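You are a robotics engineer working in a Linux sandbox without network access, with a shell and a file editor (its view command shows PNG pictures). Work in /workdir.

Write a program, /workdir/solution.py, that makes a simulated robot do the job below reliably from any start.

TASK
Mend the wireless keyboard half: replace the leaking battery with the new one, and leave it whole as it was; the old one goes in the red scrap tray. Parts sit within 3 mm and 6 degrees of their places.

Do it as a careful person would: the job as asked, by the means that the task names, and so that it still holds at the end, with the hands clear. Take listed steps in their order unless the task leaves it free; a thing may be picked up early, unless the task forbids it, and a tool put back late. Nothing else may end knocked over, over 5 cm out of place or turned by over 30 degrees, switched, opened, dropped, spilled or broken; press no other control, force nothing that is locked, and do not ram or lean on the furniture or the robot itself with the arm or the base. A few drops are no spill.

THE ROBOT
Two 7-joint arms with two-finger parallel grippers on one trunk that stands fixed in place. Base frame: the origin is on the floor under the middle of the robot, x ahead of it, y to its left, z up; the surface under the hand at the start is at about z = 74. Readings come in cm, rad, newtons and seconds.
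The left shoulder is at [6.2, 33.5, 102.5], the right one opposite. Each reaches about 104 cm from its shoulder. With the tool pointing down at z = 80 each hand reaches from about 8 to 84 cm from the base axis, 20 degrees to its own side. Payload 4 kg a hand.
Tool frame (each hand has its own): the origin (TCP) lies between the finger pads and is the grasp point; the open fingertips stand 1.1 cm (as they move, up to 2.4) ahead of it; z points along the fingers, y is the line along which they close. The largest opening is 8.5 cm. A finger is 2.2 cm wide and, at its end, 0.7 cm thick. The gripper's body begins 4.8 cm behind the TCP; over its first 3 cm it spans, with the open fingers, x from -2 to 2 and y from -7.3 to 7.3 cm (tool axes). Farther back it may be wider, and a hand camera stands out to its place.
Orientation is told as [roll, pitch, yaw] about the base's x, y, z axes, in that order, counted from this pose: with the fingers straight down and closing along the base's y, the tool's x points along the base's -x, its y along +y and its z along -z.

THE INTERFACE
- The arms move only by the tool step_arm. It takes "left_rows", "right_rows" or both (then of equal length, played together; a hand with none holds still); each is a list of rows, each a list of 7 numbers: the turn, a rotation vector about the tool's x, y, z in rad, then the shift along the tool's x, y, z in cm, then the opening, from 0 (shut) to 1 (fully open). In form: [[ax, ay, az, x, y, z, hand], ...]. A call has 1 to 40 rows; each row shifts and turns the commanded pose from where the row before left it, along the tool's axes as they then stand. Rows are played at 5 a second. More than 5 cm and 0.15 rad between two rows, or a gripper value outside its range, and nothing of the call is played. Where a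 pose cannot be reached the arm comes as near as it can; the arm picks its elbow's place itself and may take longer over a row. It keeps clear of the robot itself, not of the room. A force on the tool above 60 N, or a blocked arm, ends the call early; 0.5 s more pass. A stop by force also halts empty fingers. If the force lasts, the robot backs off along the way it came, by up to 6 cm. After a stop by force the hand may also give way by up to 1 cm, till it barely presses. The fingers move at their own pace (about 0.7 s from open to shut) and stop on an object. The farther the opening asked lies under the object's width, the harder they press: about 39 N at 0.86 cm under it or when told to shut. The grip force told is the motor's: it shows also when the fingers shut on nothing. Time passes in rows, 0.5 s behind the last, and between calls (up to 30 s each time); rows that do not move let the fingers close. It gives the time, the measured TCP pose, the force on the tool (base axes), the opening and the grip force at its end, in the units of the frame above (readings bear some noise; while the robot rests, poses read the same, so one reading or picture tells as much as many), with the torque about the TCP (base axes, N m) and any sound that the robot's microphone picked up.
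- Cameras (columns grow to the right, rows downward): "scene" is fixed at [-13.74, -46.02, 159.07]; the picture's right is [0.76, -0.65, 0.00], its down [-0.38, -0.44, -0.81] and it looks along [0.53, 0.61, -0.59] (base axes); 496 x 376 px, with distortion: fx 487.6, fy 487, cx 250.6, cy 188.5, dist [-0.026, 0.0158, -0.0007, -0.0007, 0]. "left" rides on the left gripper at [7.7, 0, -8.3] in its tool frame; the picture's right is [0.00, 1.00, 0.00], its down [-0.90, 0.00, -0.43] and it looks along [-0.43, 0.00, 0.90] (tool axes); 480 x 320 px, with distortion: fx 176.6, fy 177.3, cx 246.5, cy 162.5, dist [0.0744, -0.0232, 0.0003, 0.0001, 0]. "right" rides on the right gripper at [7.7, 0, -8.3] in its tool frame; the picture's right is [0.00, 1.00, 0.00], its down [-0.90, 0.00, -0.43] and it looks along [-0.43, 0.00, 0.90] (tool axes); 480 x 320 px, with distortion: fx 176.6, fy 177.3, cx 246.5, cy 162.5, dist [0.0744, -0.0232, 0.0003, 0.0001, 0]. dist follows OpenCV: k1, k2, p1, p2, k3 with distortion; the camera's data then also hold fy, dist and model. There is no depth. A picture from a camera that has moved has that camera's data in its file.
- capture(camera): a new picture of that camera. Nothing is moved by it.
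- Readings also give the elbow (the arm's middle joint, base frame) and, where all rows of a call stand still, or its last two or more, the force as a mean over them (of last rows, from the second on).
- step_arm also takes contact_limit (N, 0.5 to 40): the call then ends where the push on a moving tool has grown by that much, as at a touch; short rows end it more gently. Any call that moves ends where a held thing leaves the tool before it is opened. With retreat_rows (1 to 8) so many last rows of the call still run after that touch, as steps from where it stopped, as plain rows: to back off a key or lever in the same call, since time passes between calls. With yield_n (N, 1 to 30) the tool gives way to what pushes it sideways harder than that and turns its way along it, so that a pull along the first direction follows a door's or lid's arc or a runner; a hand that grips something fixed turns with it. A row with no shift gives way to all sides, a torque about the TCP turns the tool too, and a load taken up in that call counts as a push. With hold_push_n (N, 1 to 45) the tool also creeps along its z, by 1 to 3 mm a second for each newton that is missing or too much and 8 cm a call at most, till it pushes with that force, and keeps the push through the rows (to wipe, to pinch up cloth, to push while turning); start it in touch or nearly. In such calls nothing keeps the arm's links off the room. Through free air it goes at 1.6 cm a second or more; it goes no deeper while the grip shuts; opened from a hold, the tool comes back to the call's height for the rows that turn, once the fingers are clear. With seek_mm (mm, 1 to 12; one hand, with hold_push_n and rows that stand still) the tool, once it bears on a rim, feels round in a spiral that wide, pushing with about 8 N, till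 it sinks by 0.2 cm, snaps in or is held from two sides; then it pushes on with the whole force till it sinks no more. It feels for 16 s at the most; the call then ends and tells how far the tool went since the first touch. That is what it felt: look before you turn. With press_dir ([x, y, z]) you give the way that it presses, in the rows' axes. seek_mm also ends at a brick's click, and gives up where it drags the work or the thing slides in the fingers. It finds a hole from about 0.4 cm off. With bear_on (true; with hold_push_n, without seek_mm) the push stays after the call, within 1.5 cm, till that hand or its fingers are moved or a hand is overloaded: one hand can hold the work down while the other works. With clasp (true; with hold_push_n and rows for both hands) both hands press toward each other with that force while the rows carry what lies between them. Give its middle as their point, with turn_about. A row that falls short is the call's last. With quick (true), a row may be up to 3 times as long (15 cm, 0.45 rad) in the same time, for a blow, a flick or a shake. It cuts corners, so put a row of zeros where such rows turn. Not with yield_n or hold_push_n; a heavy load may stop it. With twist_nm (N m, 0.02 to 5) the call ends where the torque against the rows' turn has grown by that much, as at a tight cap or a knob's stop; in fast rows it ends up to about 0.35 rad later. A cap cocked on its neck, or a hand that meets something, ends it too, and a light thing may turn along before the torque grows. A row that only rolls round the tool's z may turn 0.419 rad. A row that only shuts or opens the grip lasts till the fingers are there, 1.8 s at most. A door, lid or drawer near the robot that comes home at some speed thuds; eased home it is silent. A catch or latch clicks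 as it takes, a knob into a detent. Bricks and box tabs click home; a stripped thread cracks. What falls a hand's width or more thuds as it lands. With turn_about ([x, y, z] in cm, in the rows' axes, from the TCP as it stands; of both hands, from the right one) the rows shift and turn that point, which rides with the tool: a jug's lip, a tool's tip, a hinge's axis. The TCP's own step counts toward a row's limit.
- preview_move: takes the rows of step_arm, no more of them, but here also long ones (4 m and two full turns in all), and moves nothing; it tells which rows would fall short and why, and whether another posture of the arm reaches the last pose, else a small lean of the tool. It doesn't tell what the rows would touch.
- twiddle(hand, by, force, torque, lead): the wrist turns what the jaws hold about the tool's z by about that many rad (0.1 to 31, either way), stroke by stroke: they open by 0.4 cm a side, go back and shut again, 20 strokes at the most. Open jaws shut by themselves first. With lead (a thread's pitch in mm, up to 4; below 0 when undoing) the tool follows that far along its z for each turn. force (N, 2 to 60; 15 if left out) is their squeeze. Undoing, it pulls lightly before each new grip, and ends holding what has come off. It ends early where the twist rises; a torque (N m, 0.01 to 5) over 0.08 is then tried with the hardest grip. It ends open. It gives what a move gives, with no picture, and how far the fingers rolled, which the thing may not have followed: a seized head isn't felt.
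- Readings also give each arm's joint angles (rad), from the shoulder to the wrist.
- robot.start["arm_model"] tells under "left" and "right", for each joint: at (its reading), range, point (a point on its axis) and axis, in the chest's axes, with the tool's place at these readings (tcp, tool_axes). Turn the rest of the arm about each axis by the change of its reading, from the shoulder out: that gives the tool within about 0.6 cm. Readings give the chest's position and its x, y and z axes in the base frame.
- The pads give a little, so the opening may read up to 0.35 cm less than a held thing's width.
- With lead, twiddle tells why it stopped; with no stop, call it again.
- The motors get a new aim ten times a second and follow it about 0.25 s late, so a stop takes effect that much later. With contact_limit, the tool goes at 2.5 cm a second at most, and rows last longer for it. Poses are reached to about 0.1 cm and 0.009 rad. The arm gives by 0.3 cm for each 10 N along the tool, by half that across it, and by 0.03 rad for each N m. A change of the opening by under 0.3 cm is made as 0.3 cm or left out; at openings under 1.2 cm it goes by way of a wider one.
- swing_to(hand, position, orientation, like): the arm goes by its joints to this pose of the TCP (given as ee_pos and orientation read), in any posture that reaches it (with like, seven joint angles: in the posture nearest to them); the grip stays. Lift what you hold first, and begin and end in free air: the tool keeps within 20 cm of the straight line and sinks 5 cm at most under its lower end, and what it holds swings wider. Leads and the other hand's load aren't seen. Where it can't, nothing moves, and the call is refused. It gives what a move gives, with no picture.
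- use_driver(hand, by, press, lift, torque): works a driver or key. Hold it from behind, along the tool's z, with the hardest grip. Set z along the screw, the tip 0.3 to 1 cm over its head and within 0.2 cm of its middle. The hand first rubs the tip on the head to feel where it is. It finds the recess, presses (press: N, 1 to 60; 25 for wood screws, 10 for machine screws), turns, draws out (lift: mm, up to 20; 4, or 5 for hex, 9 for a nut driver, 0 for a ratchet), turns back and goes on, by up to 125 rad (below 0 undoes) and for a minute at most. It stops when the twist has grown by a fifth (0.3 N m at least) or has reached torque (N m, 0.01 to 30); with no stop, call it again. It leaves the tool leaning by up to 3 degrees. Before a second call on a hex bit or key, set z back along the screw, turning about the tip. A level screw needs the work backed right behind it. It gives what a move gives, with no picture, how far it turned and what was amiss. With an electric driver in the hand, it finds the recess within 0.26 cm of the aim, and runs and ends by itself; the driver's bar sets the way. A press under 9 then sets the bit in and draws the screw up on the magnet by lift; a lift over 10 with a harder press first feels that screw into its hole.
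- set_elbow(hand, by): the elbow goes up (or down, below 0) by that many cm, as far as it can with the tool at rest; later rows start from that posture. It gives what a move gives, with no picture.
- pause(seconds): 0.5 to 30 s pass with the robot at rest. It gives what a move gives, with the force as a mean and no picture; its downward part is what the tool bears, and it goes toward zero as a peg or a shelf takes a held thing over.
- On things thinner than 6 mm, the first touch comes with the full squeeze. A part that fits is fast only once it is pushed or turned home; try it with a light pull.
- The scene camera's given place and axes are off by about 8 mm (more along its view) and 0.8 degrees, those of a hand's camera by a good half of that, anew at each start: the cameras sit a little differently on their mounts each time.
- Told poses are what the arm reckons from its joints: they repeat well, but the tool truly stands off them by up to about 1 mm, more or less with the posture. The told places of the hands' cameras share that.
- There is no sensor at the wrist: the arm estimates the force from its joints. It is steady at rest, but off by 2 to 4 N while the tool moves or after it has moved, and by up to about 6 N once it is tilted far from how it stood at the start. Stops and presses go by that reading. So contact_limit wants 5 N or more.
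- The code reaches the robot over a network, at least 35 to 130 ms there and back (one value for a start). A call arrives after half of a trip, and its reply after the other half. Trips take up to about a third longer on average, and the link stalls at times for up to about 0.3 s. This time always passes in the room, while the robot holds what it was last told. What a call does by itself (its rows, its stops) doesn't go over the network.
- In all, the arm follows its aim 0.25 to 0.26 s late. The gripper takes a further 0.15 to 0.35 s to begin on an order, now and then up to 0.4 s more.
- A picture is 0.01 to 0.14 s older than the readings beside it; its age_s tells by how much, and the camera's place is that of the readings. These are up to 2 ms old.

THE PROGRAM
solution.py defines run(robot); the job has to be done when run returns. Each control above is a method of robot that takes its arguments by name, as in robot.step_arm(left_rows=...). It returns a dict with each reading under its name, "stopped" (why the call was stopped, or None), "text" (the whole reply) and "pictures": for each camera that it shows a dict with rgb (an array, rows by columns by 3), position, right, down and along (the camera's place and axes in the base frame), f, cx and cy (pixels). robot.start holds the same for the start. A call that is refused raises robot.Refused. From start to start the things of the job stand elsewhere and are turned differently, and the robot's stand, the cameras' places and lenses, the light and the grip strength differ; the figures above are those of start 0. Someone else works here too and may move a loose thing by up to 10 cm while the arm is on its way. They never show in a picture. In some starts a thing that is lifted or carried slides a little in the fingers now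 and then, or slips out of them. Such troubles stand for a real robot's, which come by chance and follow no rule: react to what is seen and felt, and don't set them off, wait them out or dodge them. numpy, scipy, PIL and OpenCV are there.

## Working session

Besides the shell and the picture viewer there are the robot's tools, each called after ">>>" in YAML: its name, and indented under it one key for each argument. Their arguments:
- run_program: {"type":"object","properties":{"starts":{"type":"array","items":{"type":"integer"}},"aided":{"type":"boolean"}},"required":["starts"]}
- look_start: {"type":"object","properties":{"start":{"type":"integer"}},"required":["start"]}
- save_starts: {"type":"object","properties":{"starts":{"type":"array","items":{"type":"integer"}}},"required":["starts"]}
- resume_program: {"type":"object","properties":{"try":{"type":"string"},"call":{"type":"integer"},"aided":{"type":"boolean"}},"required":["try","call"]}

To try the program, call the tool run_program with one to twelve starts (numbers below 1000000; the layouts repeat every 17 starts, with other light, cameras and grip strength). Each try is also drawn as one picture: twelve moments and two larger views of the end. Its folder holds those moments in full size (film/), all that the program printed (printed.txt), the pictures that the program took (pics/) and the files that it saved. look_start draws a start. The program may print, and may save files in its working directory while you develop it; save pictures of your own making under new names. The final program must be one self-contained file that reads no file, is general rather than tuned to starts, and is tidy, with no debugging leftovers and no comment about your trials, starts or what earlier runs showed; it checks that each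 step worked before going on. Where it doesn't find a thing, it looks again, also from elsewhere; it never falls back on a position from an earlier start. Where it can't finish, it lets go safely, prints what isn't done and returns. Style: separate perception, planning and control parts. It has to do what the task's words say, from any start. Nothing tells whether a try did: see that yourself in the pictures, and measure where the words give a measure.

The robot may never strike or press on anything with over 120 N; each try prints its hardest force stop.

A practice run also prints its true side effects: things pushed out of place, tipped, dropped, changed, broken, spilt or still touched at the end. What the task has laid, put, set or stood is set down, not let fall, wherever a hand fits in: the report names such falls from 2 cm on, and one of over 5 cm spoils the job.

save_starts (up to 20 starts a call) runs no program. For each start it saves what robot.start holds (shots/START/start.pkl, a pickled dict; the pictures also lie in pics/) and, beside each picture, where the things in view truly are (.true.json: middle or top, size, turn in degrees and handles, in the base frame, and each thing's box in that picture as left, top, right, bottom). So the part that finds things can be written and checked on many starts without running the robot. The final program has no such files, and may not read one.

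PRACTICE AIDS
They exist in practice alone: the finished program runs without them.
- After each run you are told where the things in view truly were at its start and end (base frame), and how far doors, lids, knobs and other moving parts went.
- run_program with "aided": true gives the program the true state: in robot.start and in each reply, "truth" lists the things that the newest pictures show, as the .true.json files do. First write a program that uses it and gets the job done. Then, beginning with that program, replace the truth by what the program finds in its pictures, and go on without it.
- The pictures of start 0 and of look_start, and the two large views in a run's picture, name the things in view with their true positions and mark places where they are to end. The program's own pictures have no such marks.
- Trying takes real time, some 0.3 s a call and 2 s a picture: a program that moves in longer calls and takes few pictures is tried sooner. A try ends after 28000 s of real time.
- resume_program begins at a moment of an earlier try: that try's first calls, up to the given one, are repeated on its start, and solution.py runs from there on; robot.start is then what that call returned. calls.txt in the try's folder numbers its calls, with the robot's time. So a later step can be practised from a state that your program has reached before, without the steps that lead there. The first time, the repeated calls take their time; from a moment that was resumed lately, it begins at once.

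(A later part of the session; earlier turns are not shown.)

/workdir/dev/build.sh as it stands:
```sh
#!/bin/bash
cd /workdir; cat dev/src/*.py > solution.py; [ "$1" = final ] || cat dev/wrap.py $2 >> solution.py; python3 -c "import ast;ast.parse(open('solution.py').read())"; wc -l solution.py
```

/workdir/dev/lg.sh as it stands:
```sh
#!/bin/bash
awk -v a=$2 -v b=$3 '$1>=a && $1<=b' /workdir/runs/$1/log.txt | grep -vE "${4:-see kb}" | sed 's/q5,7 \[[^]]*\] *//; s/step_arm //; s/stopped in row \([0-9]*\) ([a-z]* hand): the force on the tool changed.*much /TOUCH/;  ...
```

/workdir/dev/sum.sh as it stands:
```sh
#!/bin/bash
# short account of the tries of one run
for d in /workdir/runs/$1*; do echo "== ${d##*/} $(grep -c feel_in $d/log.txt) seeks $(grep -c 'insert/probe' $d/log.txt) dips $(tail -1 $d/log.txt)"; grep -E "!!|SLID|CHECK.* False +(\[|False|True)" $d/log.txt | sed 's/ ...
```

>>> resume_program:
  try: "039_start3016"
  call: 35
  aided: true

```text
start 3016: the program ran to its end; ended at 92 s after 14 calls; force stops 0; side effects: wh guard is still touched; picture: runs/048_start3016/film.png
truly, at the start (base frame, cm): wireless keyboard half middle [37.6, 24.4, 75.5], turned -91.0 degrees; new battery middle [48.5, 31.8, 74.5], turned 107.0 degrees; controller guard middle [37.6, 18.8, 77.1], turned -91.0 degrees; red scrap tray top [45.0, 5.0, 74.4], turned -90.0 degrees; red scrap tray middle [45.0, 5.0, 75.2], turned -90.0 degrees; macro pad board middle [36.8, -17.0, 76.4], turned -89.0 degrees; four-key switch plate middle [46.2, -17.0, 75.7], turned -91.0 degrees; board rest middle [41.5, -17.0, 74.7], turned -90.0 degrees; battery leaflet middle [63.7, 22.5, 87.3], turned -90.0 degrees
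truly, at the end (base frame, cm): wireless keyboard half middle [37.8, 24.3, 75.5], turned -91.0 degrees; new battery middle [48.5, 31.8, 74.5], turned 107.0 degrees; controller guard middle [37.7, 18.8, 77.8], turned -91.0 degrees; red scrap tray top [45.0, 5.0, 74.4], turned -90.0 degrees; red scrap tray middle [45.0, 5.0, 75.2], turned -90.0 degrees; macro pad leaflet middle [63.7, -35.5, 87.3], turned -90.0 degrees; battery leaflet middle [63.7, 22.5, 87.3], turned -90.0 degrees; macro pad base middle [45.0, -37.5, 75.7], turned -90.0 degrees; four-key switch plate middle [46.2, -17.0, 75.7], turned -91.0 degrees; macro pad board middle [36.8, -17.0, 76.4], turned -89.0 degrees; board rest middle [41.5, -17.0, 74.7], turned -90.0 degrees
start [37.49, 18.84, 78.87] F [0.8, 2.3, 3.5] w 4.59  
  step [37.44, 18.82, 79.23] F [1.1, 0.8, -12.3] w 4.59  
  step [37.62, 18.77, 78.85] F [1.2, -1.6, -4.5] w 4.59  
quick pull free False
    [('wireless keybo', [37.8, 24.3, 75.5], -91.0, 0), ('controller gua', [37.7, 18.7, 77.1], -91.0, 0)]
  step [37.59, 18.82, 78.89] F [-0.4, 0.4, 0.5] w 5.62  
  step [37.63, 18.83, 81.98] F [0.0, -0.4, -0.5] w 5.62  
    [('wireless keybo', [37.8, 24.3, 75.5], -91.0, 0), ('controller gua', [37.7, 18.7, 77.1], -91.0, 0)]
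  step [37.61, 18.86, 78.92] F [0.4, 0.5, 1.3] w 5.59  
  step [37.6, 18.75, 78.96] F [0.8, -2.9, 1.1] w 4.59  
  step [37.59, 18.75, 78.96] F [2.3, -1.8, -1.9] w 4.59  
  step [37.56, 18.76, 78.96] F [2.4, -1.9, -4.4] w 4.59  
  step [37.58, 18.8, 79.29] F [0.6, 1.3, 1.1] w 4.59  ['heard: pop']
  step [37.58, 18.82, 79.74] F [0.7, 1.0, 0.3] w 4.59  
slow pull free True
    [('wireless keybo', [37.8, 24.3, 75.5], -91.0, 0), ('controller gua', [37.7, 18.8, 77.9], -91.0, 0)]
```

```bash
cd /workdir; dev/build.sh
```

```text
1980 solution.py
```

>>> run_program:
  starts: [3100,3101,3102,3103,3104,3105,3106,3107,3108,3109,3110,3111]

```text
start 3100: the program ran to its end; ended at 333 s after 219 calls; force stops 0; side effects: none; picture: runs/049_start3100/film.png
truly, at the start (base frame, cm): wireless keyboard half middle [57.8, 22.8, 75.5], turned -67.0 degrees; new battery middle [61.7, 40.9, 74.5], turned 76.0 degrees; controller guard middle [60.0, 17.7, 77.1], turned -67.0 degrees; red scrap tray top [60.0, 5.0, 74.4], turned -90.0 degrees; macro pad board middle [51.8, -17.0, 76.4], turned -89.0 degrees; red scrap tray middle [60.0, 5.0, 75.2], turned -90.0 degrees; board rest middle [56.5, -17.0, 74.7], turned -90.0 degrees; four-key switch plate middle [61.2, -17.0, 75.7], turned -91.0 degrees
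truly, at the end (base frame, cm): wireless keyboard half middle [57.8, 22.8, 75.5], turned -67.0 degrees; controller guard middle [60.0, 17.7, 77.1], turned -67.0 degrees; leaking battery middle [59.8, 5.2, 74.9], turned -90.0 degrees; red scrap tray top [60.0, 5.0, 74.4], turned -90.0 degrees; battery leaflet middle [78.1, 22.8, 87.3], turned -90.0 degrees; red scrap tray middle [60.0, 5.0, 75.2], turned -90.0 degrees; macro pad base middle [60.0, -37.5, 75.7], turned -90.0 degrees; macro pad leaflet middle [78.7, -35.5, 87.3], turned -90.0 degrees; macro pad board middle [51.8, -17.0, 76.4], turned -89.0 degrees; board rest middle [56.5, -17.0, 74.7], turned -90.0 degrees; four-key switch plate middle [61.2, -17.0, 75.7], turned -91.0 degrees
The battery is replaced and the keyboard is whole.

start 3101: the program ran to its end; ended at 262 s after 189 calls; force stops 0; side effects: none; picture: runs/049_start3101/film.png
truly, at the start (base frame, cm): wireless keyboard half middle [37.6, 24.4, 75.5], turned -91.0 degrees; new battery middle [48.5, 31.8, 74.5], turned 107.0 degrees; controller guard middle [37.6, 18.8, 77.1], turned -91.0 degrees; red scrap tray top [45.0, 5.0, 74.4], turned -90.0 degrees; red scrap tray middle [45.0, 5.0, 75.2], turned -90.0 degrees; macro pad board middle [36.8, -17.0, 76.4], turned -89.0 degrees; four-key switch plate middle [46.2, -17.0, 75.7], turned -91.0 degrees; board rest middle [41.5, -17.0, 74.7], turned -90.0 degrees; battery leaflet middle [63.7, 22.5, 87.3], turned -90.0 degrees
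truly, at the end (base frame, cm): wireless keyboard half middle [37.7, 24.4, 75.5], turned -91.0 degrees; controller guard middle [37.6, 18.8, 77.1], turned -91.0 degrees; leaking battery middle [44.9, 4.9, 74.9], turned -89.0 degrees; red scrap tray top [45.0, 5.0, 74.4], turned -90.0 degrees; red scrap tray middle [45.0, 5.0, 75.2], turned -90.0 degrees; macro pad leaflet middle [63.7, -35.5, 87.3], turned -90.0 degrees; battery leaflet middle [63.7, 22.5, 87.3], turned -90.0 degrees; macro pad base middle [45.0, -37.5, 75.7], turned -90.0 degrees; four-key switch plate middle [46.2, -17.0, 75.7], turned -91.0 degrees; board rest middle [41.5, -17.0, 74.7], turned -90.0 degrees; macro pad board middle [36.8, -17.0, 76.4], turned -89.0 degrees
The battery is replaced and the keyboard is whole.

start 3102: the program ran to its end; ended at 325 s after 224 calls; force stops 0; side effects: none; picture: runs/049_start3102/film.png
truly, at the start (base frame, cm): wireless keyboard half middle [55.0, 23.9, 75.5], turned -80.0 degrees; new battery middle [45.5, 41.6, 74.5], turned 88.0 degrees; controller guard middle [56.0, 18.4, 77.1], turned -80.0 degrees; red scrap tray top [60.0, 5.0, 74.4], turned -90.0 degrees; macro pad board middle [51.8, -17.0, 76.4], turned -89.0 degrees; red scrap tray middle [60.0, 5.0, 75.2], turned -90.0 degrees; board rest middle [56.5, -17.0, 74.7], turned -90.0 degrees; four-key switch plate middle [61.2, -17.0, 75.7], turned -91.0 degrees; battery leaflet middle [78.0, 23.7, 87.3], turned -92.0 degrees
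truly, at the end (base frame, cm): wireless keyboard half middle [55.0, 23.9, 75.5], turned -79.0 degrees; controller guard middle [56.0, 18.4, 77.1], turned -79.0 degrees; leaking battery middle [59.6, 4.8, 74.9], turned -89.0 degrees; red scrap tray top [60.0, 5.0, 74.4], turned -90.0 degrees; red scrap tray middle [60.0, 5.0, 75.2], turned -90.0 degrees; battery leaflet middle [78.0, 23.7, 87.3], turned -92.0 degrees; macro pad base middle [60.0, -37.5, 75.7], turned -90.0 degrees; macro pad leaflet middle [78.7, -35.5, 87.3], turned -90.0 degrees; macro pad board middle [51.8, -17.0, 76.4], turned -89.0 degrees; board rest middle [56.5, -17.0, 74.7], turned -90.0 degrees; four-key switch plate middle [61.2, -17.0, 75.7], turned -91.0 degrees
The battery is replaced and the keyboard is whole.

start 3103: the program ran to its end; ended at 263 s after 187 calls; force stops 0; side effects: none; picture: runs/049_start3103/film.png
truly, at the start (base frame, cm): wireless keyboard half middle [44.7, 26.9, 75.5], turned -93.0 degrees; new battery middle [48.2, 44.5, 74.5], turned 92.0 degrees; controller guard middle [44.4, 21.3, 77.1], turned -93.0 degrees; red scrap tray top [50.0, 10.0, 74.4], turned -90.0 degrees; macro pad board middle [41.8, -12.0, 76.4], turned -89.0 degrees; red scrap tray middle [50.0, 10.0, 75.2], turned -90.0 degrees; board rest middle [46.5, -12.0, 74.7], turned -90.0 degrees; four-key switch plate middle [51.2, -12.0, 75.7], turned -91.0 degrees
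truly, at the end (base frame, cm): wireless keyboard half middle [44.7, 26.9, 75.5], turned -93.0 degrees; controller guard middle [44.5, 21.3, 77.1], turned -93.0 degrees; leaking battery middle [49.9, 10.0, 74.9], turned -90.0 degrees; red scrap tray top [50.0, 10.0, 74.4], turned -90.0 degrees; red scrap tray middle [50.0, 10.0, 75.2], turned -90.0 degrees; battery leaflet middle [66.3, 28.4, 87.3], turned -89.0 degrees; macro pad leaflet middle [68.7, -30.5, 87.3], turned -90.0 degrees; macro pad base middle [50.0, -32.5, 75.7], turned -90.0 degrees; macro pad board middle [41.8, -12.0, 76.4], turned -89.0 degrees; board rest middle [46.5, -12.0, 74.7], turned -90.0 degrees; four-key switch plate middle [51.2, -12.0, 75.7], turned -91.0 degrees
The battery is replaced and the keyboard is whole.

start 3104: the program ran to its end; ended at 372 s after 256 calls; force stops 0; side effects: none; picture: runs/049_start3104/film.png
truly, at the start (base frame, cm): wireless keyboard half middle [48.9, 29.0, 75.5], turned -83.0 degrees; new battery middle [61.4, 24.3, 74.5], turned 145.0 degrees; controller guard middle [49.5, 23.5, 77.1], turned -83.0 degrees; red scrap tray top [60.0, 10.0, 74.4], turned -90.0 degrees; macro pad board middle [51.8, -12.0, 76.4], turned -89.0 degrees; board rest middle [56.5, -12.0, 74.7], turned -90.0 degrees; red scrap tray middle [60.0, 10.0, 75.2], turned -90.0 degrees; four-key switch plate middle [61.2, -12.0, 75.7], turned -91.0 degrees
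truly, at the end (base frame, cm): wireless keyboard half middle [48.8, 29.1, 75.5], turned -84.0 degrees; controller guard middle [49.4, 23.5, 77.1], turned -84.0 degrees; leaking battery middle [59.6, 10.1, 74.9], turned -90.0 degrees; red scrap tray top [60.0, 10.0, 74.4], turned -90.0 degrees; red scrap tray middle [60.0, 10.0, 75.2], turned -90.0 degrees; battery leaflet middle [77.0, 22.9, 87.3], turned -93.0 degrees; macro pad base middle [60.0, -32.5, 75.7], turned -90.0 degrees; macro pad leaflet middle [78.7, -30.5, 87.3], turned -90.0 degrees; macro pad board middle [51.8, -12.0, 76.4], turned -89.0 degrees; board rest middle [56.5, -12.0, 74.7], turned -90.0 degrees; four-key switch plate middle [61.2, -12.0, 75.7], turned -91.0 degrees
The battery is replaced and the keyboard is whole.

start 3105: the program ran to its end; ended at 288 s after 207 calls; force stops 0; side effects: none; picture: runs/049_start3105/film.png
truly, at the start (base frame, cm): wireless keyboard half middle [54.1, 21.6, 75.5], turned -100.0 degrees; new battery middle [49.5, 36.1, 74.5], turned 46.0 degrees; controller guard middle [53.1, 16.1, 77.1], turned -100.0 degrees; red scrap tray top [55.0, 5.0, 74.4], turned -90.0 degrees; macro pad board middle [46.8, -17.0, 76.4], turned -89.0 degrees; board rest middle [51.5, -17.0, 74.7], turned -90.0 degrees; red scrap tray middle [55.0, 5.0, 75.2], turned -90.0 degrees; four-key switch plate middle [56.2, -17.0, 75.7], turned -91.0 degrees; battery leaflet middle [72.1, 21.9, 87.3], turned -90.0 degrees
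truly, at the end (base frame, cm): wireless keyboard half middle [54.1, 21.6, 75.5], turned -100.0 degrees; controller guard middle [53.1, 16.1, 77.1], turned -100.0 degrees; leaking battery middle [55.0, 5.0, 74.9], turned -90.0 degrees; red scrap tray top [55.0, 5.0, 74.4], turned -90.0 degrees; red scrap tray middle [55.0, 5.0, 75.2], turned -90.0 degrees; battery leaflet middle [72.1, 21.9, 87.3], turned -90.0 degrees; macro pad base middle [55.0, -37.5, 75.7], turned -90.0 degrees; macro pad leaflet middle [73.7, -35.5, 87.3], turned -90.0 degrees; four-key switch plate middle [56.2, -17.0, 75.7], turned -91.0 degrees; board rest middle [51.5, -17.0, 74.7], turned -90.0 degrees; macro pad board middle [46.8, -17.0, 76.4], turned -89.0 degrees
The battery is replaced and the keyboard is whole.

start 3106: the program ran to its end; ended at 264 s after 185 calls; force stops 0; side effects: none; picture: runs/049_start3106/film.png
truly, at the start (base frame, cm): wireless keyboard half middle [65.4, 33.7, 75.5], turned -100.0 degrees; new battery middle [64.0, 48.4, 74.5], turned -141.0 degrees; controller guard middle [64.5, 28.2, 77.1], turned -100.0 degrees; red scrap tray top [65.0, 15.0, 74.4], turned -90.0 degrees; macro pad board middle [56.8, -7.0, 76.4], turned -89.0 degrees; board rest middle [61.5, -7.0, 74.7], turned -90.0 degrees; four-key switch plate middle [66.2, -7.0, 75.7], turned -91.0 degrees
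truly, at the end (base frame, cm): wireless keyboard half middle [65.4, 33.7, 75.5], turned -100.0 degrees; controller guard middle [64.5, 28.2, 77.1], turned -100.0 degrees; leaking battery middle [64.8, 15.1, 74.9], turned -90.0 degrees; red scrap tray top [65.0, 15.0, 74.4], turned -90.0 degrees; red scrap tray middle [65.0, 15.0, 75.2], turned -90.0 degrees; battery leaflet middle [83.8, 33.0, 87.3], turned -90.0 degrees; macro pad base middle [65.0, -27.5, 75.7], turned -90.0 degrees; four-key switch plate middle [66.2, -7.0, 75.7], turned -91.0 degrees; board rest middle [61.5, -7.0, 74.7], turned -90.0 degrees; macro pad board middle [56.8, -7.0, 76.4], turned -89.0 degrees; macro pad leaflet middle [83.7, -25.5, 87.3], turned -90.0 degrees
The battery is replaced and the keyboard is whole.

start 3107: the program ran to its end; ended at 248 s after 183 calls; force stops 0; side effects: none; picture: runs/049_start3107/film.png
truly, at the start (base frame, cm): wireless keyboard half middle [49.8, 33.2, 75.5], turned -126.0 degrees; new battery middle [54.4, 50.4, 74.5], turned 86.0 degrees; controller guard middle [46.5, 28.7, 77.1], turned -126.0 degrees; red scrap tray top [55.0, 15.0, 74.4], turned -90.0 degrees; macro pad board middle [46.8, -7.0, 76.4], turned -89.0 degrees; board rest middle [51.5, -7.0, 74.7], turned -90.0 degrees; four-key switch plate middle [56.2, -7.0, 75.7], turned -91.0 degrees; red scrap tray middle [55.0, 15.0, 75.2], turned -90.0 degrees
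truly, at the end (base frame, cm): wireless keyboard half middle [49.8, 33.2, 75.5], turned -126.0 degrees; controller guard middle [46.5, 28.7, 77.1], turned -126.0 degrees; leaking battery middle [55.1, 15.0, 74.9], turned 179.0 degrees; red scrap tray top [55.0, 15.0, 74.4], turned -90.0 degrees; red scrap tray middle [55.0, 15.0, 75.2], turned -90.0 degrees; battery leaflet middle [72.2, 32.6, 87.3], turned -89.0 degrees; macro pad leaflet middle [73.7, -25.5, 87.3], turned -90.0 degrees; macro pad base middle [55.0, -27.5, 75.7], turned -90.0 degrees; macro pad board middle [46.8, -7.0, 76.4], turned -89.0 degrees; board rest middle [51.5, -7.0, 74.7], turned -90.0 degrees; four-key switch plate middle [56.2, -7.0, 75.7], turned -91.0 degrees
The battery is replaced and the keyboard is whole.

start 3108: the program ran to its end; ended at 270 s after 187 calls; force stops 0; side effects: none; picture: runs/049_start3108/film.png
truly, at the start (base frame, cm): wireless keyboard half middle [47.6, 23.2, 75.5], turned -96.0 degrees; new battery middle [58.1, 28.4, 74.5], turned 82.0 degrees; controller guard middle [47.1, 17.6, 77.1], turned -96.0 degrees; red scrap tray top [55.0, 5.0, 74.4], turned -90.0 degrees; macro pad board middle [46.8, -17.0, 76.4], turned -89.0 degrees; board rest middle [51.5, -17.0, 74.7], turned -90.0 degrees; four-key switch plate middle [56.2, -17.0, 75.7], turned -91.0 degrees; red scrap tray middle [55.0, 5.0, 75.2], turned -90.0 degrees; battery leaflet middle [73.4, 22.0, 87.3], turned -90.0 degrees; macro pad base middle [55.0, -37.5, 75.7], turned -90.0 degrees; macro pad leaflet middle [73.7, -35.5, 87.3], turned -90.0 degrees
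truly, at the end (base frame, cm): wireless keyboard half middle [47.6, 23.2, 75.5], turned -96.0 degrees; controller guard middle [47.1, 17.6, 77.1], turned -95.0 degrees; leaking battery middle [55.0, 5.2, 74.9], turned -90.0 degrees; red scrap tray top [55.0, 5.0, 74.4], turned -90.0 degrees; red scrap tray middle [55.0, 5.0, 75.2], turned -90.0 degrees; battery leaflet middle [73.4, 22.0, 87.3], turned -90.0 degrees; macro pad base middle [55.0, -37.5, 75.7], turned -90.0 degrees; macro pad leaflet middle [73.7, -35.5, 87.3], turned -90.0 degrees; macro pad board middle [46.8, -17.0, 76.4], turned -89.0 degrees; board rest middle [51.5, -17.0, 74.7], turned -90.0 degrees; four-key switch plate middle [56.2, -17.0, 75.7], turned -91.0 degrees
The battery is replaced and the keyboard is whole.

start 3109: the program ran to its end; ended at 320 s after 223 calls; force stops 0; side effects: none; picture: runs/049_start3109/film.png
truly, at the start (base frame, cm): wireless keyboard half middle [53.3, 26.1, 75.5], turned -65.0 degrees; new battery middle [48.6, 43.9, 74.5], turned 35.0 degrees; controller guard middle [55.7, 21.1, 77.1], turned -65.0 degrees; red scrap tray top [55.0, 5.0, 74.4], turned -90.0 degrees; red scrap tray middle [55.0, 5.0, 75.2], turned -90.0 degrees; macro pad board middle [46.8, -17.0, 76.4], turned -89.0 degrees; board rest middle [51.5, -17.0, 74.7], turned -90.0 degrees; four-key switch plate middle [56.2, -17.0, 75.7], turned -91.0 degrees
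truly, at the end (base frame, cm): wireless keyboard half middle [53.3, 26.2, 75.5], turned -65.0 degrees; controller guard middle [55.7, 21.1, 77.1], turned -64.0 degrees; leaking battery middle [54.8, 5.1, 74.9], turned -90.0 degrees; red scrap tray top [55.0, 5.0, 74.4], turned -90.0 degrees; battery leaflet middle [73.7, 22.5, 87.3], turned -90.0 degrees; red scrap tray middle [55.0, 5.0, 75.2], turned -90.0 degrees; macro pad leaflet middle [73.7, -35.5, 87.3], turned -90.0 degrees; macro pad base middle [55.0, -37.5, 75.7], turned -90.0 degrees; four-key switch plate middle [56.2, -17.0, 75.7], turned -91.0 degrees; macro pad board middle [46.8, -17.0, 76.4], turned -89.0 degrees; board rest middle [51.5, -17.0, 74.7], turned -90.0 degrees
The battery is replaced and the keyboard is whole.

start 3110: the program ran to its end; ended at 269 s after 189 calls; force stops 0; side effects: none; picture: runs/049_start3110/film.png
truly, at the start (base frame, cm): wireless keyboard half middle [50.9, 22.1, 75.5], turned -118.0 degrees; new battery middle [53.8, 37.2, 74.5], turned -44.0 degrees; controller guard middle [48.3, 17.2, 77.1], turned -118.0 degrees; red scrap tray top [55.0, 5.0, 74.4], turned -90.0 degrees; macro pad board middle [46.8, -17.0, 76.4], turned -89.0 degrees; board rest middle [51.5, -17.0, 74.7], turned -90.0 degrees; red scrap tray middle [55.0, 5.0, 75.2], turned -90.0 degrees; four-key switch plate middle [56.2, -17.0, 75.7], turned -91.0 degrees
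truly, at the end (base frame, cm): wireless keyboard half middle [50.9, 22.1, 75.5], turned -118.0 degrees; controller guard middle [48.3, 17.2, 77.1], turned -118.0 degrees; leaking battery middle [55.1, 5.1, 74.9], turned 179.0 degrees; red scrap tray top [55.0, 5.0, 74.4], turned -90.0 degrees; red scrap tray middle [55.0, 5.0, 75.2], turned -90.0 degrees; battery leaflet middle [71.8, 17.6, 87.3], turned -89.0 degrees; macro pad base middle [55.0, -37.5, 75.7], turned -90.0 degrees; macro pad leaflet middle [73.7, -35.5, 87.3], turned -90.0 degrees; macro pad board middle [46.8, -17.0, 76.4], turned -89.0 degrees; board rest middle [51.5, -17.0, 74.7], turned -90.0 degrees; four-key switch plate middle [56.2, -17.0, 75.7], turned -91.0 degrees
The battery is replaced and the keyboard is whole.

start 3111: the program ran to its end; ended at 290 s after 209 calls; force stops 0; side effects: none; picture: runs/049_start3111/film.png
truly, at the start (base frame, cm): wireless keyboard half middle [54.0, 21.4, 75.5], turned -78.0 degrees; new battery middle [57.4, 43.4, 74.5], turned -102.0 degrees; controller guard middle [55.1, 15.9, 77.1], turned -78.0 degrees; red scrap tray top [55.0, 5.0, 74.4], turned -90.0 degrees; macro pad board middle [46.8, -17.0, 76.4], turned -89.0 degrees; board rest middle [51.5, -17.0, 74.7], turned -90.0 degrees; four-key switch plate middle [56.2, -17.0, 75.7], turned -91.0 degrees; red scrap tray middle [55.0, 5.0, 75.2], turned -90.0 degrees; macro pad base middle [55.0, -37.5, 75.7], turned -90.0 degrees; battery leaflet middle [73.7, 22.5, 87.3], turned -90.0 degrees; macro pad leaflet middle [73.7, -35.5, 87.3], turned -90.0 degrees
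truly, at the end (base frame, cm): wireless keyboard half middle [54.0, 21.4, 75.5], turned -78.0 degrees; controller guard middle [55.2, 15.9, 77.1], turned -78.0 degrees; leaking battery middle [54.9, 5.0, 74.9], turned -90.0 degrees; red scrap tray top [55.0, 5.0, 74.4], turned -90.0 degrees; red scrap tray middle [55.0, 5.0, 75.2], turned -90.0 degrees; battery leaflet middle [73.7, 22.5, 87.3], turned -90.0 degrees; macro pad base middle [55.0, -37.5, 75.7], turned -90.0 degrees; macro pad leaflet middle [73.7, -35.5, 87.3], turned -90.0 degrees; four-key switch plate middle [56.2, -17.0, 75.7], turned -91.0 degrees; board rest middle [51.5, -17.0, 74.7], turned -90.0 degrees; macro pad board middle [46.8, -17.0, 76.4], turned -89.0 degrees
The battery is replaced and the keyboard is whole.
```

```bash
cd /workdir; dev/sum.sh 049 14 170 | grep -v "CHECK new kb False"; python3 dev/audit.py 049 "{7:(37.6,24.4,-91)}"
```

```text
== 049_start3100 0 seeks 7 dips 219   333 END cpu 40
 83 150 hold old [ 0.27 0.01 0.11 0.78 0.11 -0.71] SLID
186 292 !! Setback the guard has moved
== 049_start3101 0 seeks 6 dips 189   262 END cpu 25
131 193 !! Setback the controller board has moved
== 049_start3102 0 seeks 6 dips 224   325 END cpu 24
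143 227 hold new [ 0.25 0.01 -0.06 -0.19 -0.67 0.33] seat [ 0.23 0. 2.31 -0.22 -0.56 0.5 ] SLID
== 049_start3103 0 seeks 8 dips 187   263 END cpu 25
104 165 hold new [-0.16 0.08 0.27 0.39 0.24 1.01] seat [-0.13 0.09 2.62 0.26 0.44 1.35] SLID
== 049_start3104 2 seeks 16 dips 256   372 END cpu 36
150 236 !! Setback the new battery did not go into its seat
== 049_start3105 1 seeks 12 dips 207   288 END cpu 25
 44 76 hold guard [ 0.02 0.01 -0.39 0.12 -0.81 0.53] SLID
 62 99 hold board [-0.02 -0.02 -0.29 -0.5 0.23 -0.11] seat [-0.09 -0.06 1.59 -0.5 0.29 -0.11] SLID
 65 103 hold board [ 0.01 0.01 -0.3 0.19 -0.48 0.35] SLID
== 049_start3106 0 seeks 6 dips 185   264 END cpu 22
== 049_start3107 0 seeks 6 dips 183   248 END cpu 24
== 049_start3108 0 seeks 6 dips 187   270 END cpu 21
== 049_start3109 1 seeks 14 dips 223   320 END cpu 28
126 196 hold new [ 0.14 0.03 -0.34 -2. -0.99 1.06] seat [ 0.21 0.05 2.04 -1.76 -1.07 1.05] SLID
== 049_start3110 0 seeks 9 dips 189   269 END cpu 35
== 049_start3111 0 seeks 6 dips 209   290 END cpu 29
3100 48 pics; visits to the bay [3, 3, 3, 4, 4, 4] search views []
3101 43 pics; visits to the bay [3, 3, 3, 4, 4, 4] search views []
3102 46 pics; visits to the bay [3, 3, 3, 4, 4, 4] search views []
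3103 42 pics; visits to the bay [3, 3, 3, 5, 4, 4] search views []
3104 56 pics; visits to the bay [3, 3, 3, 7, 4, 4, 4] search views [(33, 93.0)]
3105 44 pics; visits to the bay [3, 3, 3, 4, 4, 7] search views []
3106 41 pics; visits to the bay [3, 3, 3, 4, 4, 4] search views []
3107 41 pics; visits to the bay [3, 3, 3, 4, 4, 4] search views []
3108 41 pics; visits to the bay [3, 3, 3, 4, 4, 4] search views []
3109 49 pics; visits to the bay [3, 3, 3, 7, 4, 4] search views []
3110 42 pics; visits to the bay [3, 3, 3, 4, 5, 4] search views []
3111 48 pics; visits to the bay [3, 3, 3, 4, 4, 4] search views [(26, 92.9)]
```

View /workdir/dev/m.png

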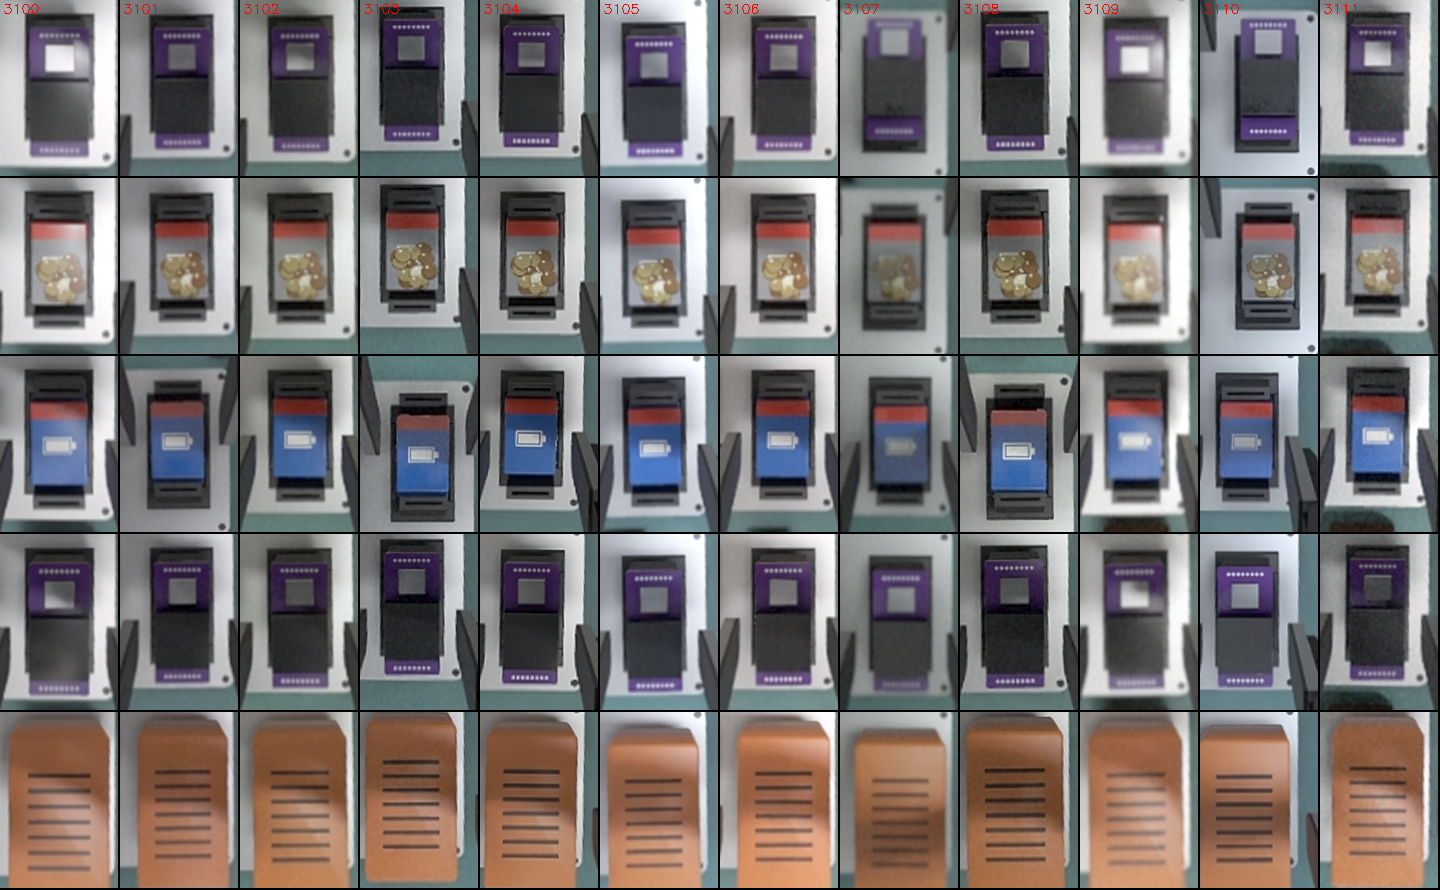

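```bash
cd /workdir; dev/lg.sh 049_start3104 108 190 "set_elbow|travel/follow" 170
```

```text
109 163 hold new [-0.06 -0.04 -0.16 1.89 -0.41 0.3 ] seat [-0.04 0.02 2.18 1.83 -0.57 0.39] 
109 163 see kb [ 48.74 29.05 74. 0.04 0.05 -83.4 ] 0.1s
110 164 bring/put/probe [49.47 23.51 79.31] -173 F [1.0 1.4 -0.4] w 3.0 
111 164 hold new [ 0.02 0. 0.05 -0.37 -0.23 0.08] seat [-0. -0.03 0.75 -0.07 -0.25 0.23] 
111 164 see kb [ 48.75 29.04 74.02 -0.13 0.09 -83.31] 0.2s
112 166 insert/align/probe [49.46 23.53 79.11] -173 F [0.6 1.5 -0.4] w 3.0 
113 167 insert/align/probe [49.47 23.52 79.14] -173 F [0.6 1.6 -0.2] w 3.0 
114 167 insert/align/probe [49.47 23.52 79.14] -173 F [0.9 1.7 -0.4] w 3.0 
115 168 insert/align/probe [49.54 23.49 79.16] -173 F [1.1 1.1 -0.8] w 3.0 
116 170 put/insert/probe [49.61 23.49 78.79] -173 F [1.2 1.1 1.4] w 3.0 TOUCH
117 172 put/insert/probe [49.6 23.51 78.79] -173 F [1.0 1.1 1.3] w 3.0 TOUCH
118 172 hold new [ 0.03 -0.01 -0.03 0.13 -0.16 0.05] seat [ 0.05 0.07 0.16 0.06 -0.42 0.19] 
118 172 see kb [ 48.75 29.01 73.98 -0.08 0.14 -83.37] 0.2s
119 173 insert/align/probe [49.42 23.43 79.14] -174 F [1.4 1.1 0.0] w 3.0 
120 174 insert/align/probe [49.52 23.53 79.12] -174 F [1.6 1.1 0.4] w 3.0 
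121 175 insert/align/probe [49.51 23.52 79.24] -174 F [1.9 1.4 0.2] w 3.0 
122 175 insert/align/probe [49.56 23.49 79.24] -174 F [1.8 1.5 0.3] w 3.0 
123 178 put/insert/probe [49.58 23.49 78.8] -174 F [2.5 0.8 2.2] w 3.0 TOUCH
124 179 put/insert/probe [49.6 23.49 78.79] -174 F [2.2 0.9 2.2] w 3.0 TOUCH
125 179 hold new [-0.04 0. 0. -0.09 0.06 0.01] seat [-0.03 0.06 0.21 -0.27 0.11 0.01] 
125 179 see kb [ 48.75 29.05 74. -0.19 -0.05 -83.34] 0.2s
126 180 insert/align/probe [49.45 23.5 79.21] -174 F [1.8 1.6 1.3] w 3.0 
127 181 insert/align/probe [49.49 23.53 79.2] -174 F [1.7 1.5 1.2] w 3.0 
128 183 put/insert/probe [49.56 23.51 78.8] -173 F [2.1 1.3 2.4] w 3.0 TOUCH
129 185 put/insert/probe [49.56 23.51 78.8] -173 F [2.4 1.3 2.9] w 3.0 TOUCH
130 185 hold new [-0. -0.01 0.02 -0.06 0.07 -0.09] seat [0.01 0.05 0.21 0.01 0.08 0.14] 
130 185 see kb [ 48.72 29.05 73.99 -0.07 0.1 -83.38] 0.1s
131 186 insert/align/probe [49.32 23.54 79.16] -174 F [2.5 2.1 1.3] w 3.0 
132 187 insert/align/probe [49.41 23.49 79.15] -174 F [2.5 2.2 1.1] w 3.0 
133 188 insert/align/probe [49.54 23.54 79.12] -174 F [2.4 2.2 1.0] w 3.0 
134 188 insert/align/probe [49.55 23.47 79.22] -174 F [2.6 2.2 0.6] w 3.0 
135 189 insert/align/probe [49.5 23.49 79.17] -174 F [2.3 2.4 0.9] w 3.0 
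136 191 put/insert/probe [49.57 23.47 78.83] -174 F [3.2 2.6 1.2] w 3.0 TOUCH
137 193 put/insert/probe [49.6 23.48 78.8] -174 F [2.8 2.6 2.1] w 3.0 TOUCH
138 210 put/insert/feel_in [49.6 23.51 78.75] -174 F [4.4 -1.1 8.5] w 3.0 ['the left tool went since the first touch: [0.0 0.0 -0.01]']
139 211 insert/ease_off/move [49.57 23.53 78.78] -173 F [4.9 -0.4 5.4] w 3.0 
140 211 hold new [ 0.01 0. 0.01 -0.05 -0.05 0.03] seat [-0. 0.09 0.22 0.09 -0.33 0.33] 
140 211 see kb [ 48.74 29.04 74.01 -0.04 0.09 -83.42] 0.1s
141 212 insert/align/probe [49.45 23.54 78.94] -174 F [5.6 0.2 -0.7] w 3.0 
142 213 insert/align/probe [49.37 23.6 79.24] -174 F [1.0 2.2 0.8] w 3.0 
143 213 insert/align/probe [49.47 23.52 79.19] -174 F [0.7 1.9 0.6] w 3.0 
144 214 insert/align/probe [49.48 23.51 79.19] -174 F [0.8 2.0 0.4] w 3.0 
145 215 insert/align/probe [49.48 23.52 79.19] -174 F [0.8 2.1 0.5] w 3.0 
146 217 put/insert/probe [49.55 23.51 78.8] -174 F [0.6 1.4 2.6] w 3.0 TOUCH
147 218 put/insert/probe [49.56 23.48 78.81] -174 F [0.9 0.9 2.8] w 3.0 TOUCH
148 236 put/insert/feel_in [49.53 23.43 78.76] -173 F [2.3 2.0 9.2] w 3.0 ['the left tool went since the first touch: [-0.03 -0.03 0.0]']
149 236 insert/ease_off/move [49.45 23.43 78.81] -174 F [2.6 1.2 6.0] w 3.0 
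150 236 hold new [ 0.04 -0. -0.02 -0.3 -0.01 0.04] seat [ 0.09 -0.06 0.22 -0.22 0.08 0.17] 
150 236 see kb [ 48.65 29.04 74. -0.06 0.13 -83.92] 0.1s
150 236 !! Setback the new battery did not go into its seat
151 238 travel/rise/move [49.33 23.36 80.74] -174 F [1.4 0.6 1.8] w 3.0 
154 241 hold new [-0.03 0.02 -0.03 0.36 -0.24 -0.07] 
155 244 bring/put/probe [59.14 18.79 77.97] -174 F [0.9 0.7 1.6] w 3.0 
156 247 bring/put/probe [59.18 18.76 77.1] -174 F [1.1 1.2 2.6] w 3.0 stopped in row 12 (left hand): the force on the tool changed by as muc 
157 248 bring/put/probe [59.18 18.76 77.09] -174 F [1.5 1.4 2.8] w 3.0 TOUCH
158 250 put/let_go/set_opening [59.17 18.77 77.09] -174 F [1.7 0.7 2.2] w 4.28 
159 251 put/let_go/move [59.15 18.75 78.54] -174 F [0.7 0.1 1.8] w 4.28 
160 251 see new [ 58.98 18.7 73.96 0. -0. -83.84] 0.1s
160 251 see kb NOT FOUND 3.7s
161 251 see kb NOT FOUND 3.9s
162 260 travel/rise/move [59.08 18.78 82.5] -174 F [0.5 -0.5 1.8] w 4.28 
170 270 see kb [ 48.66 29.03 73.96 -0.02 0.08 -83.9 ] 0.1s
170 270 CHECK new kb False [ 5.76 9.17 -1.68 0. 0. 0. ] False
170 270 CHECK new - True False
170 270 CHECK new kb False [ 5.76 9.17 -1.68 0. 0. 0. ] False
170 270 grasp new lean 0 axis 0 stance 0 tool 0 gap 0.65 final True
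177 280 see new [ 62.65 22.76 73.96 -0. -0. -74.92] 1.1s
177 280 grasp new lean 0 axis 0 stance 0 tool 0 gap 0.65 final True
179 282 see new [ 62.63 22.78 73.96 0. -0. -75.1 ] 0.1s
180 285 pick/grip/probe [62.64 22.79 77.88] -165 F [1.0 1.7 1.6] w 4.28 
181 285 see new [ 62.62 22.78 73.96 0. -0. -74.92] 0.1s
182 287 pick/grip/probe [62.69 22.79 76.73] -165 F [0.6 0.9 1.5] w 4.28 
183 288 pick/grip/set_opening [62.7 22.78 76.77] -165 F [0.4 1.3 1.8] w 3.0 
184 291 pick/rise/move [62.67 22.78 80.71] -165 F [0.7 1.6 -0.2] w 3.0 
185 291 hold new [-0.02 -0.02 -0.06 -0.35 -0.05 -0.39] 
189 295 hold new [ 0.03 0. -0.02 -0.12 0.03 -0.01] seat [ 0.03 -0.03 2.18 -0.16 -0.01 0.04] 
189 295 see kb [ 48.66 29.07 73.98 0.05 0.05 -83.98] 0.1s
190 297 bring/put/probe [49.25 23.55 79.34] -173 F [0.5 1.0 1.6] w 3.0 
```

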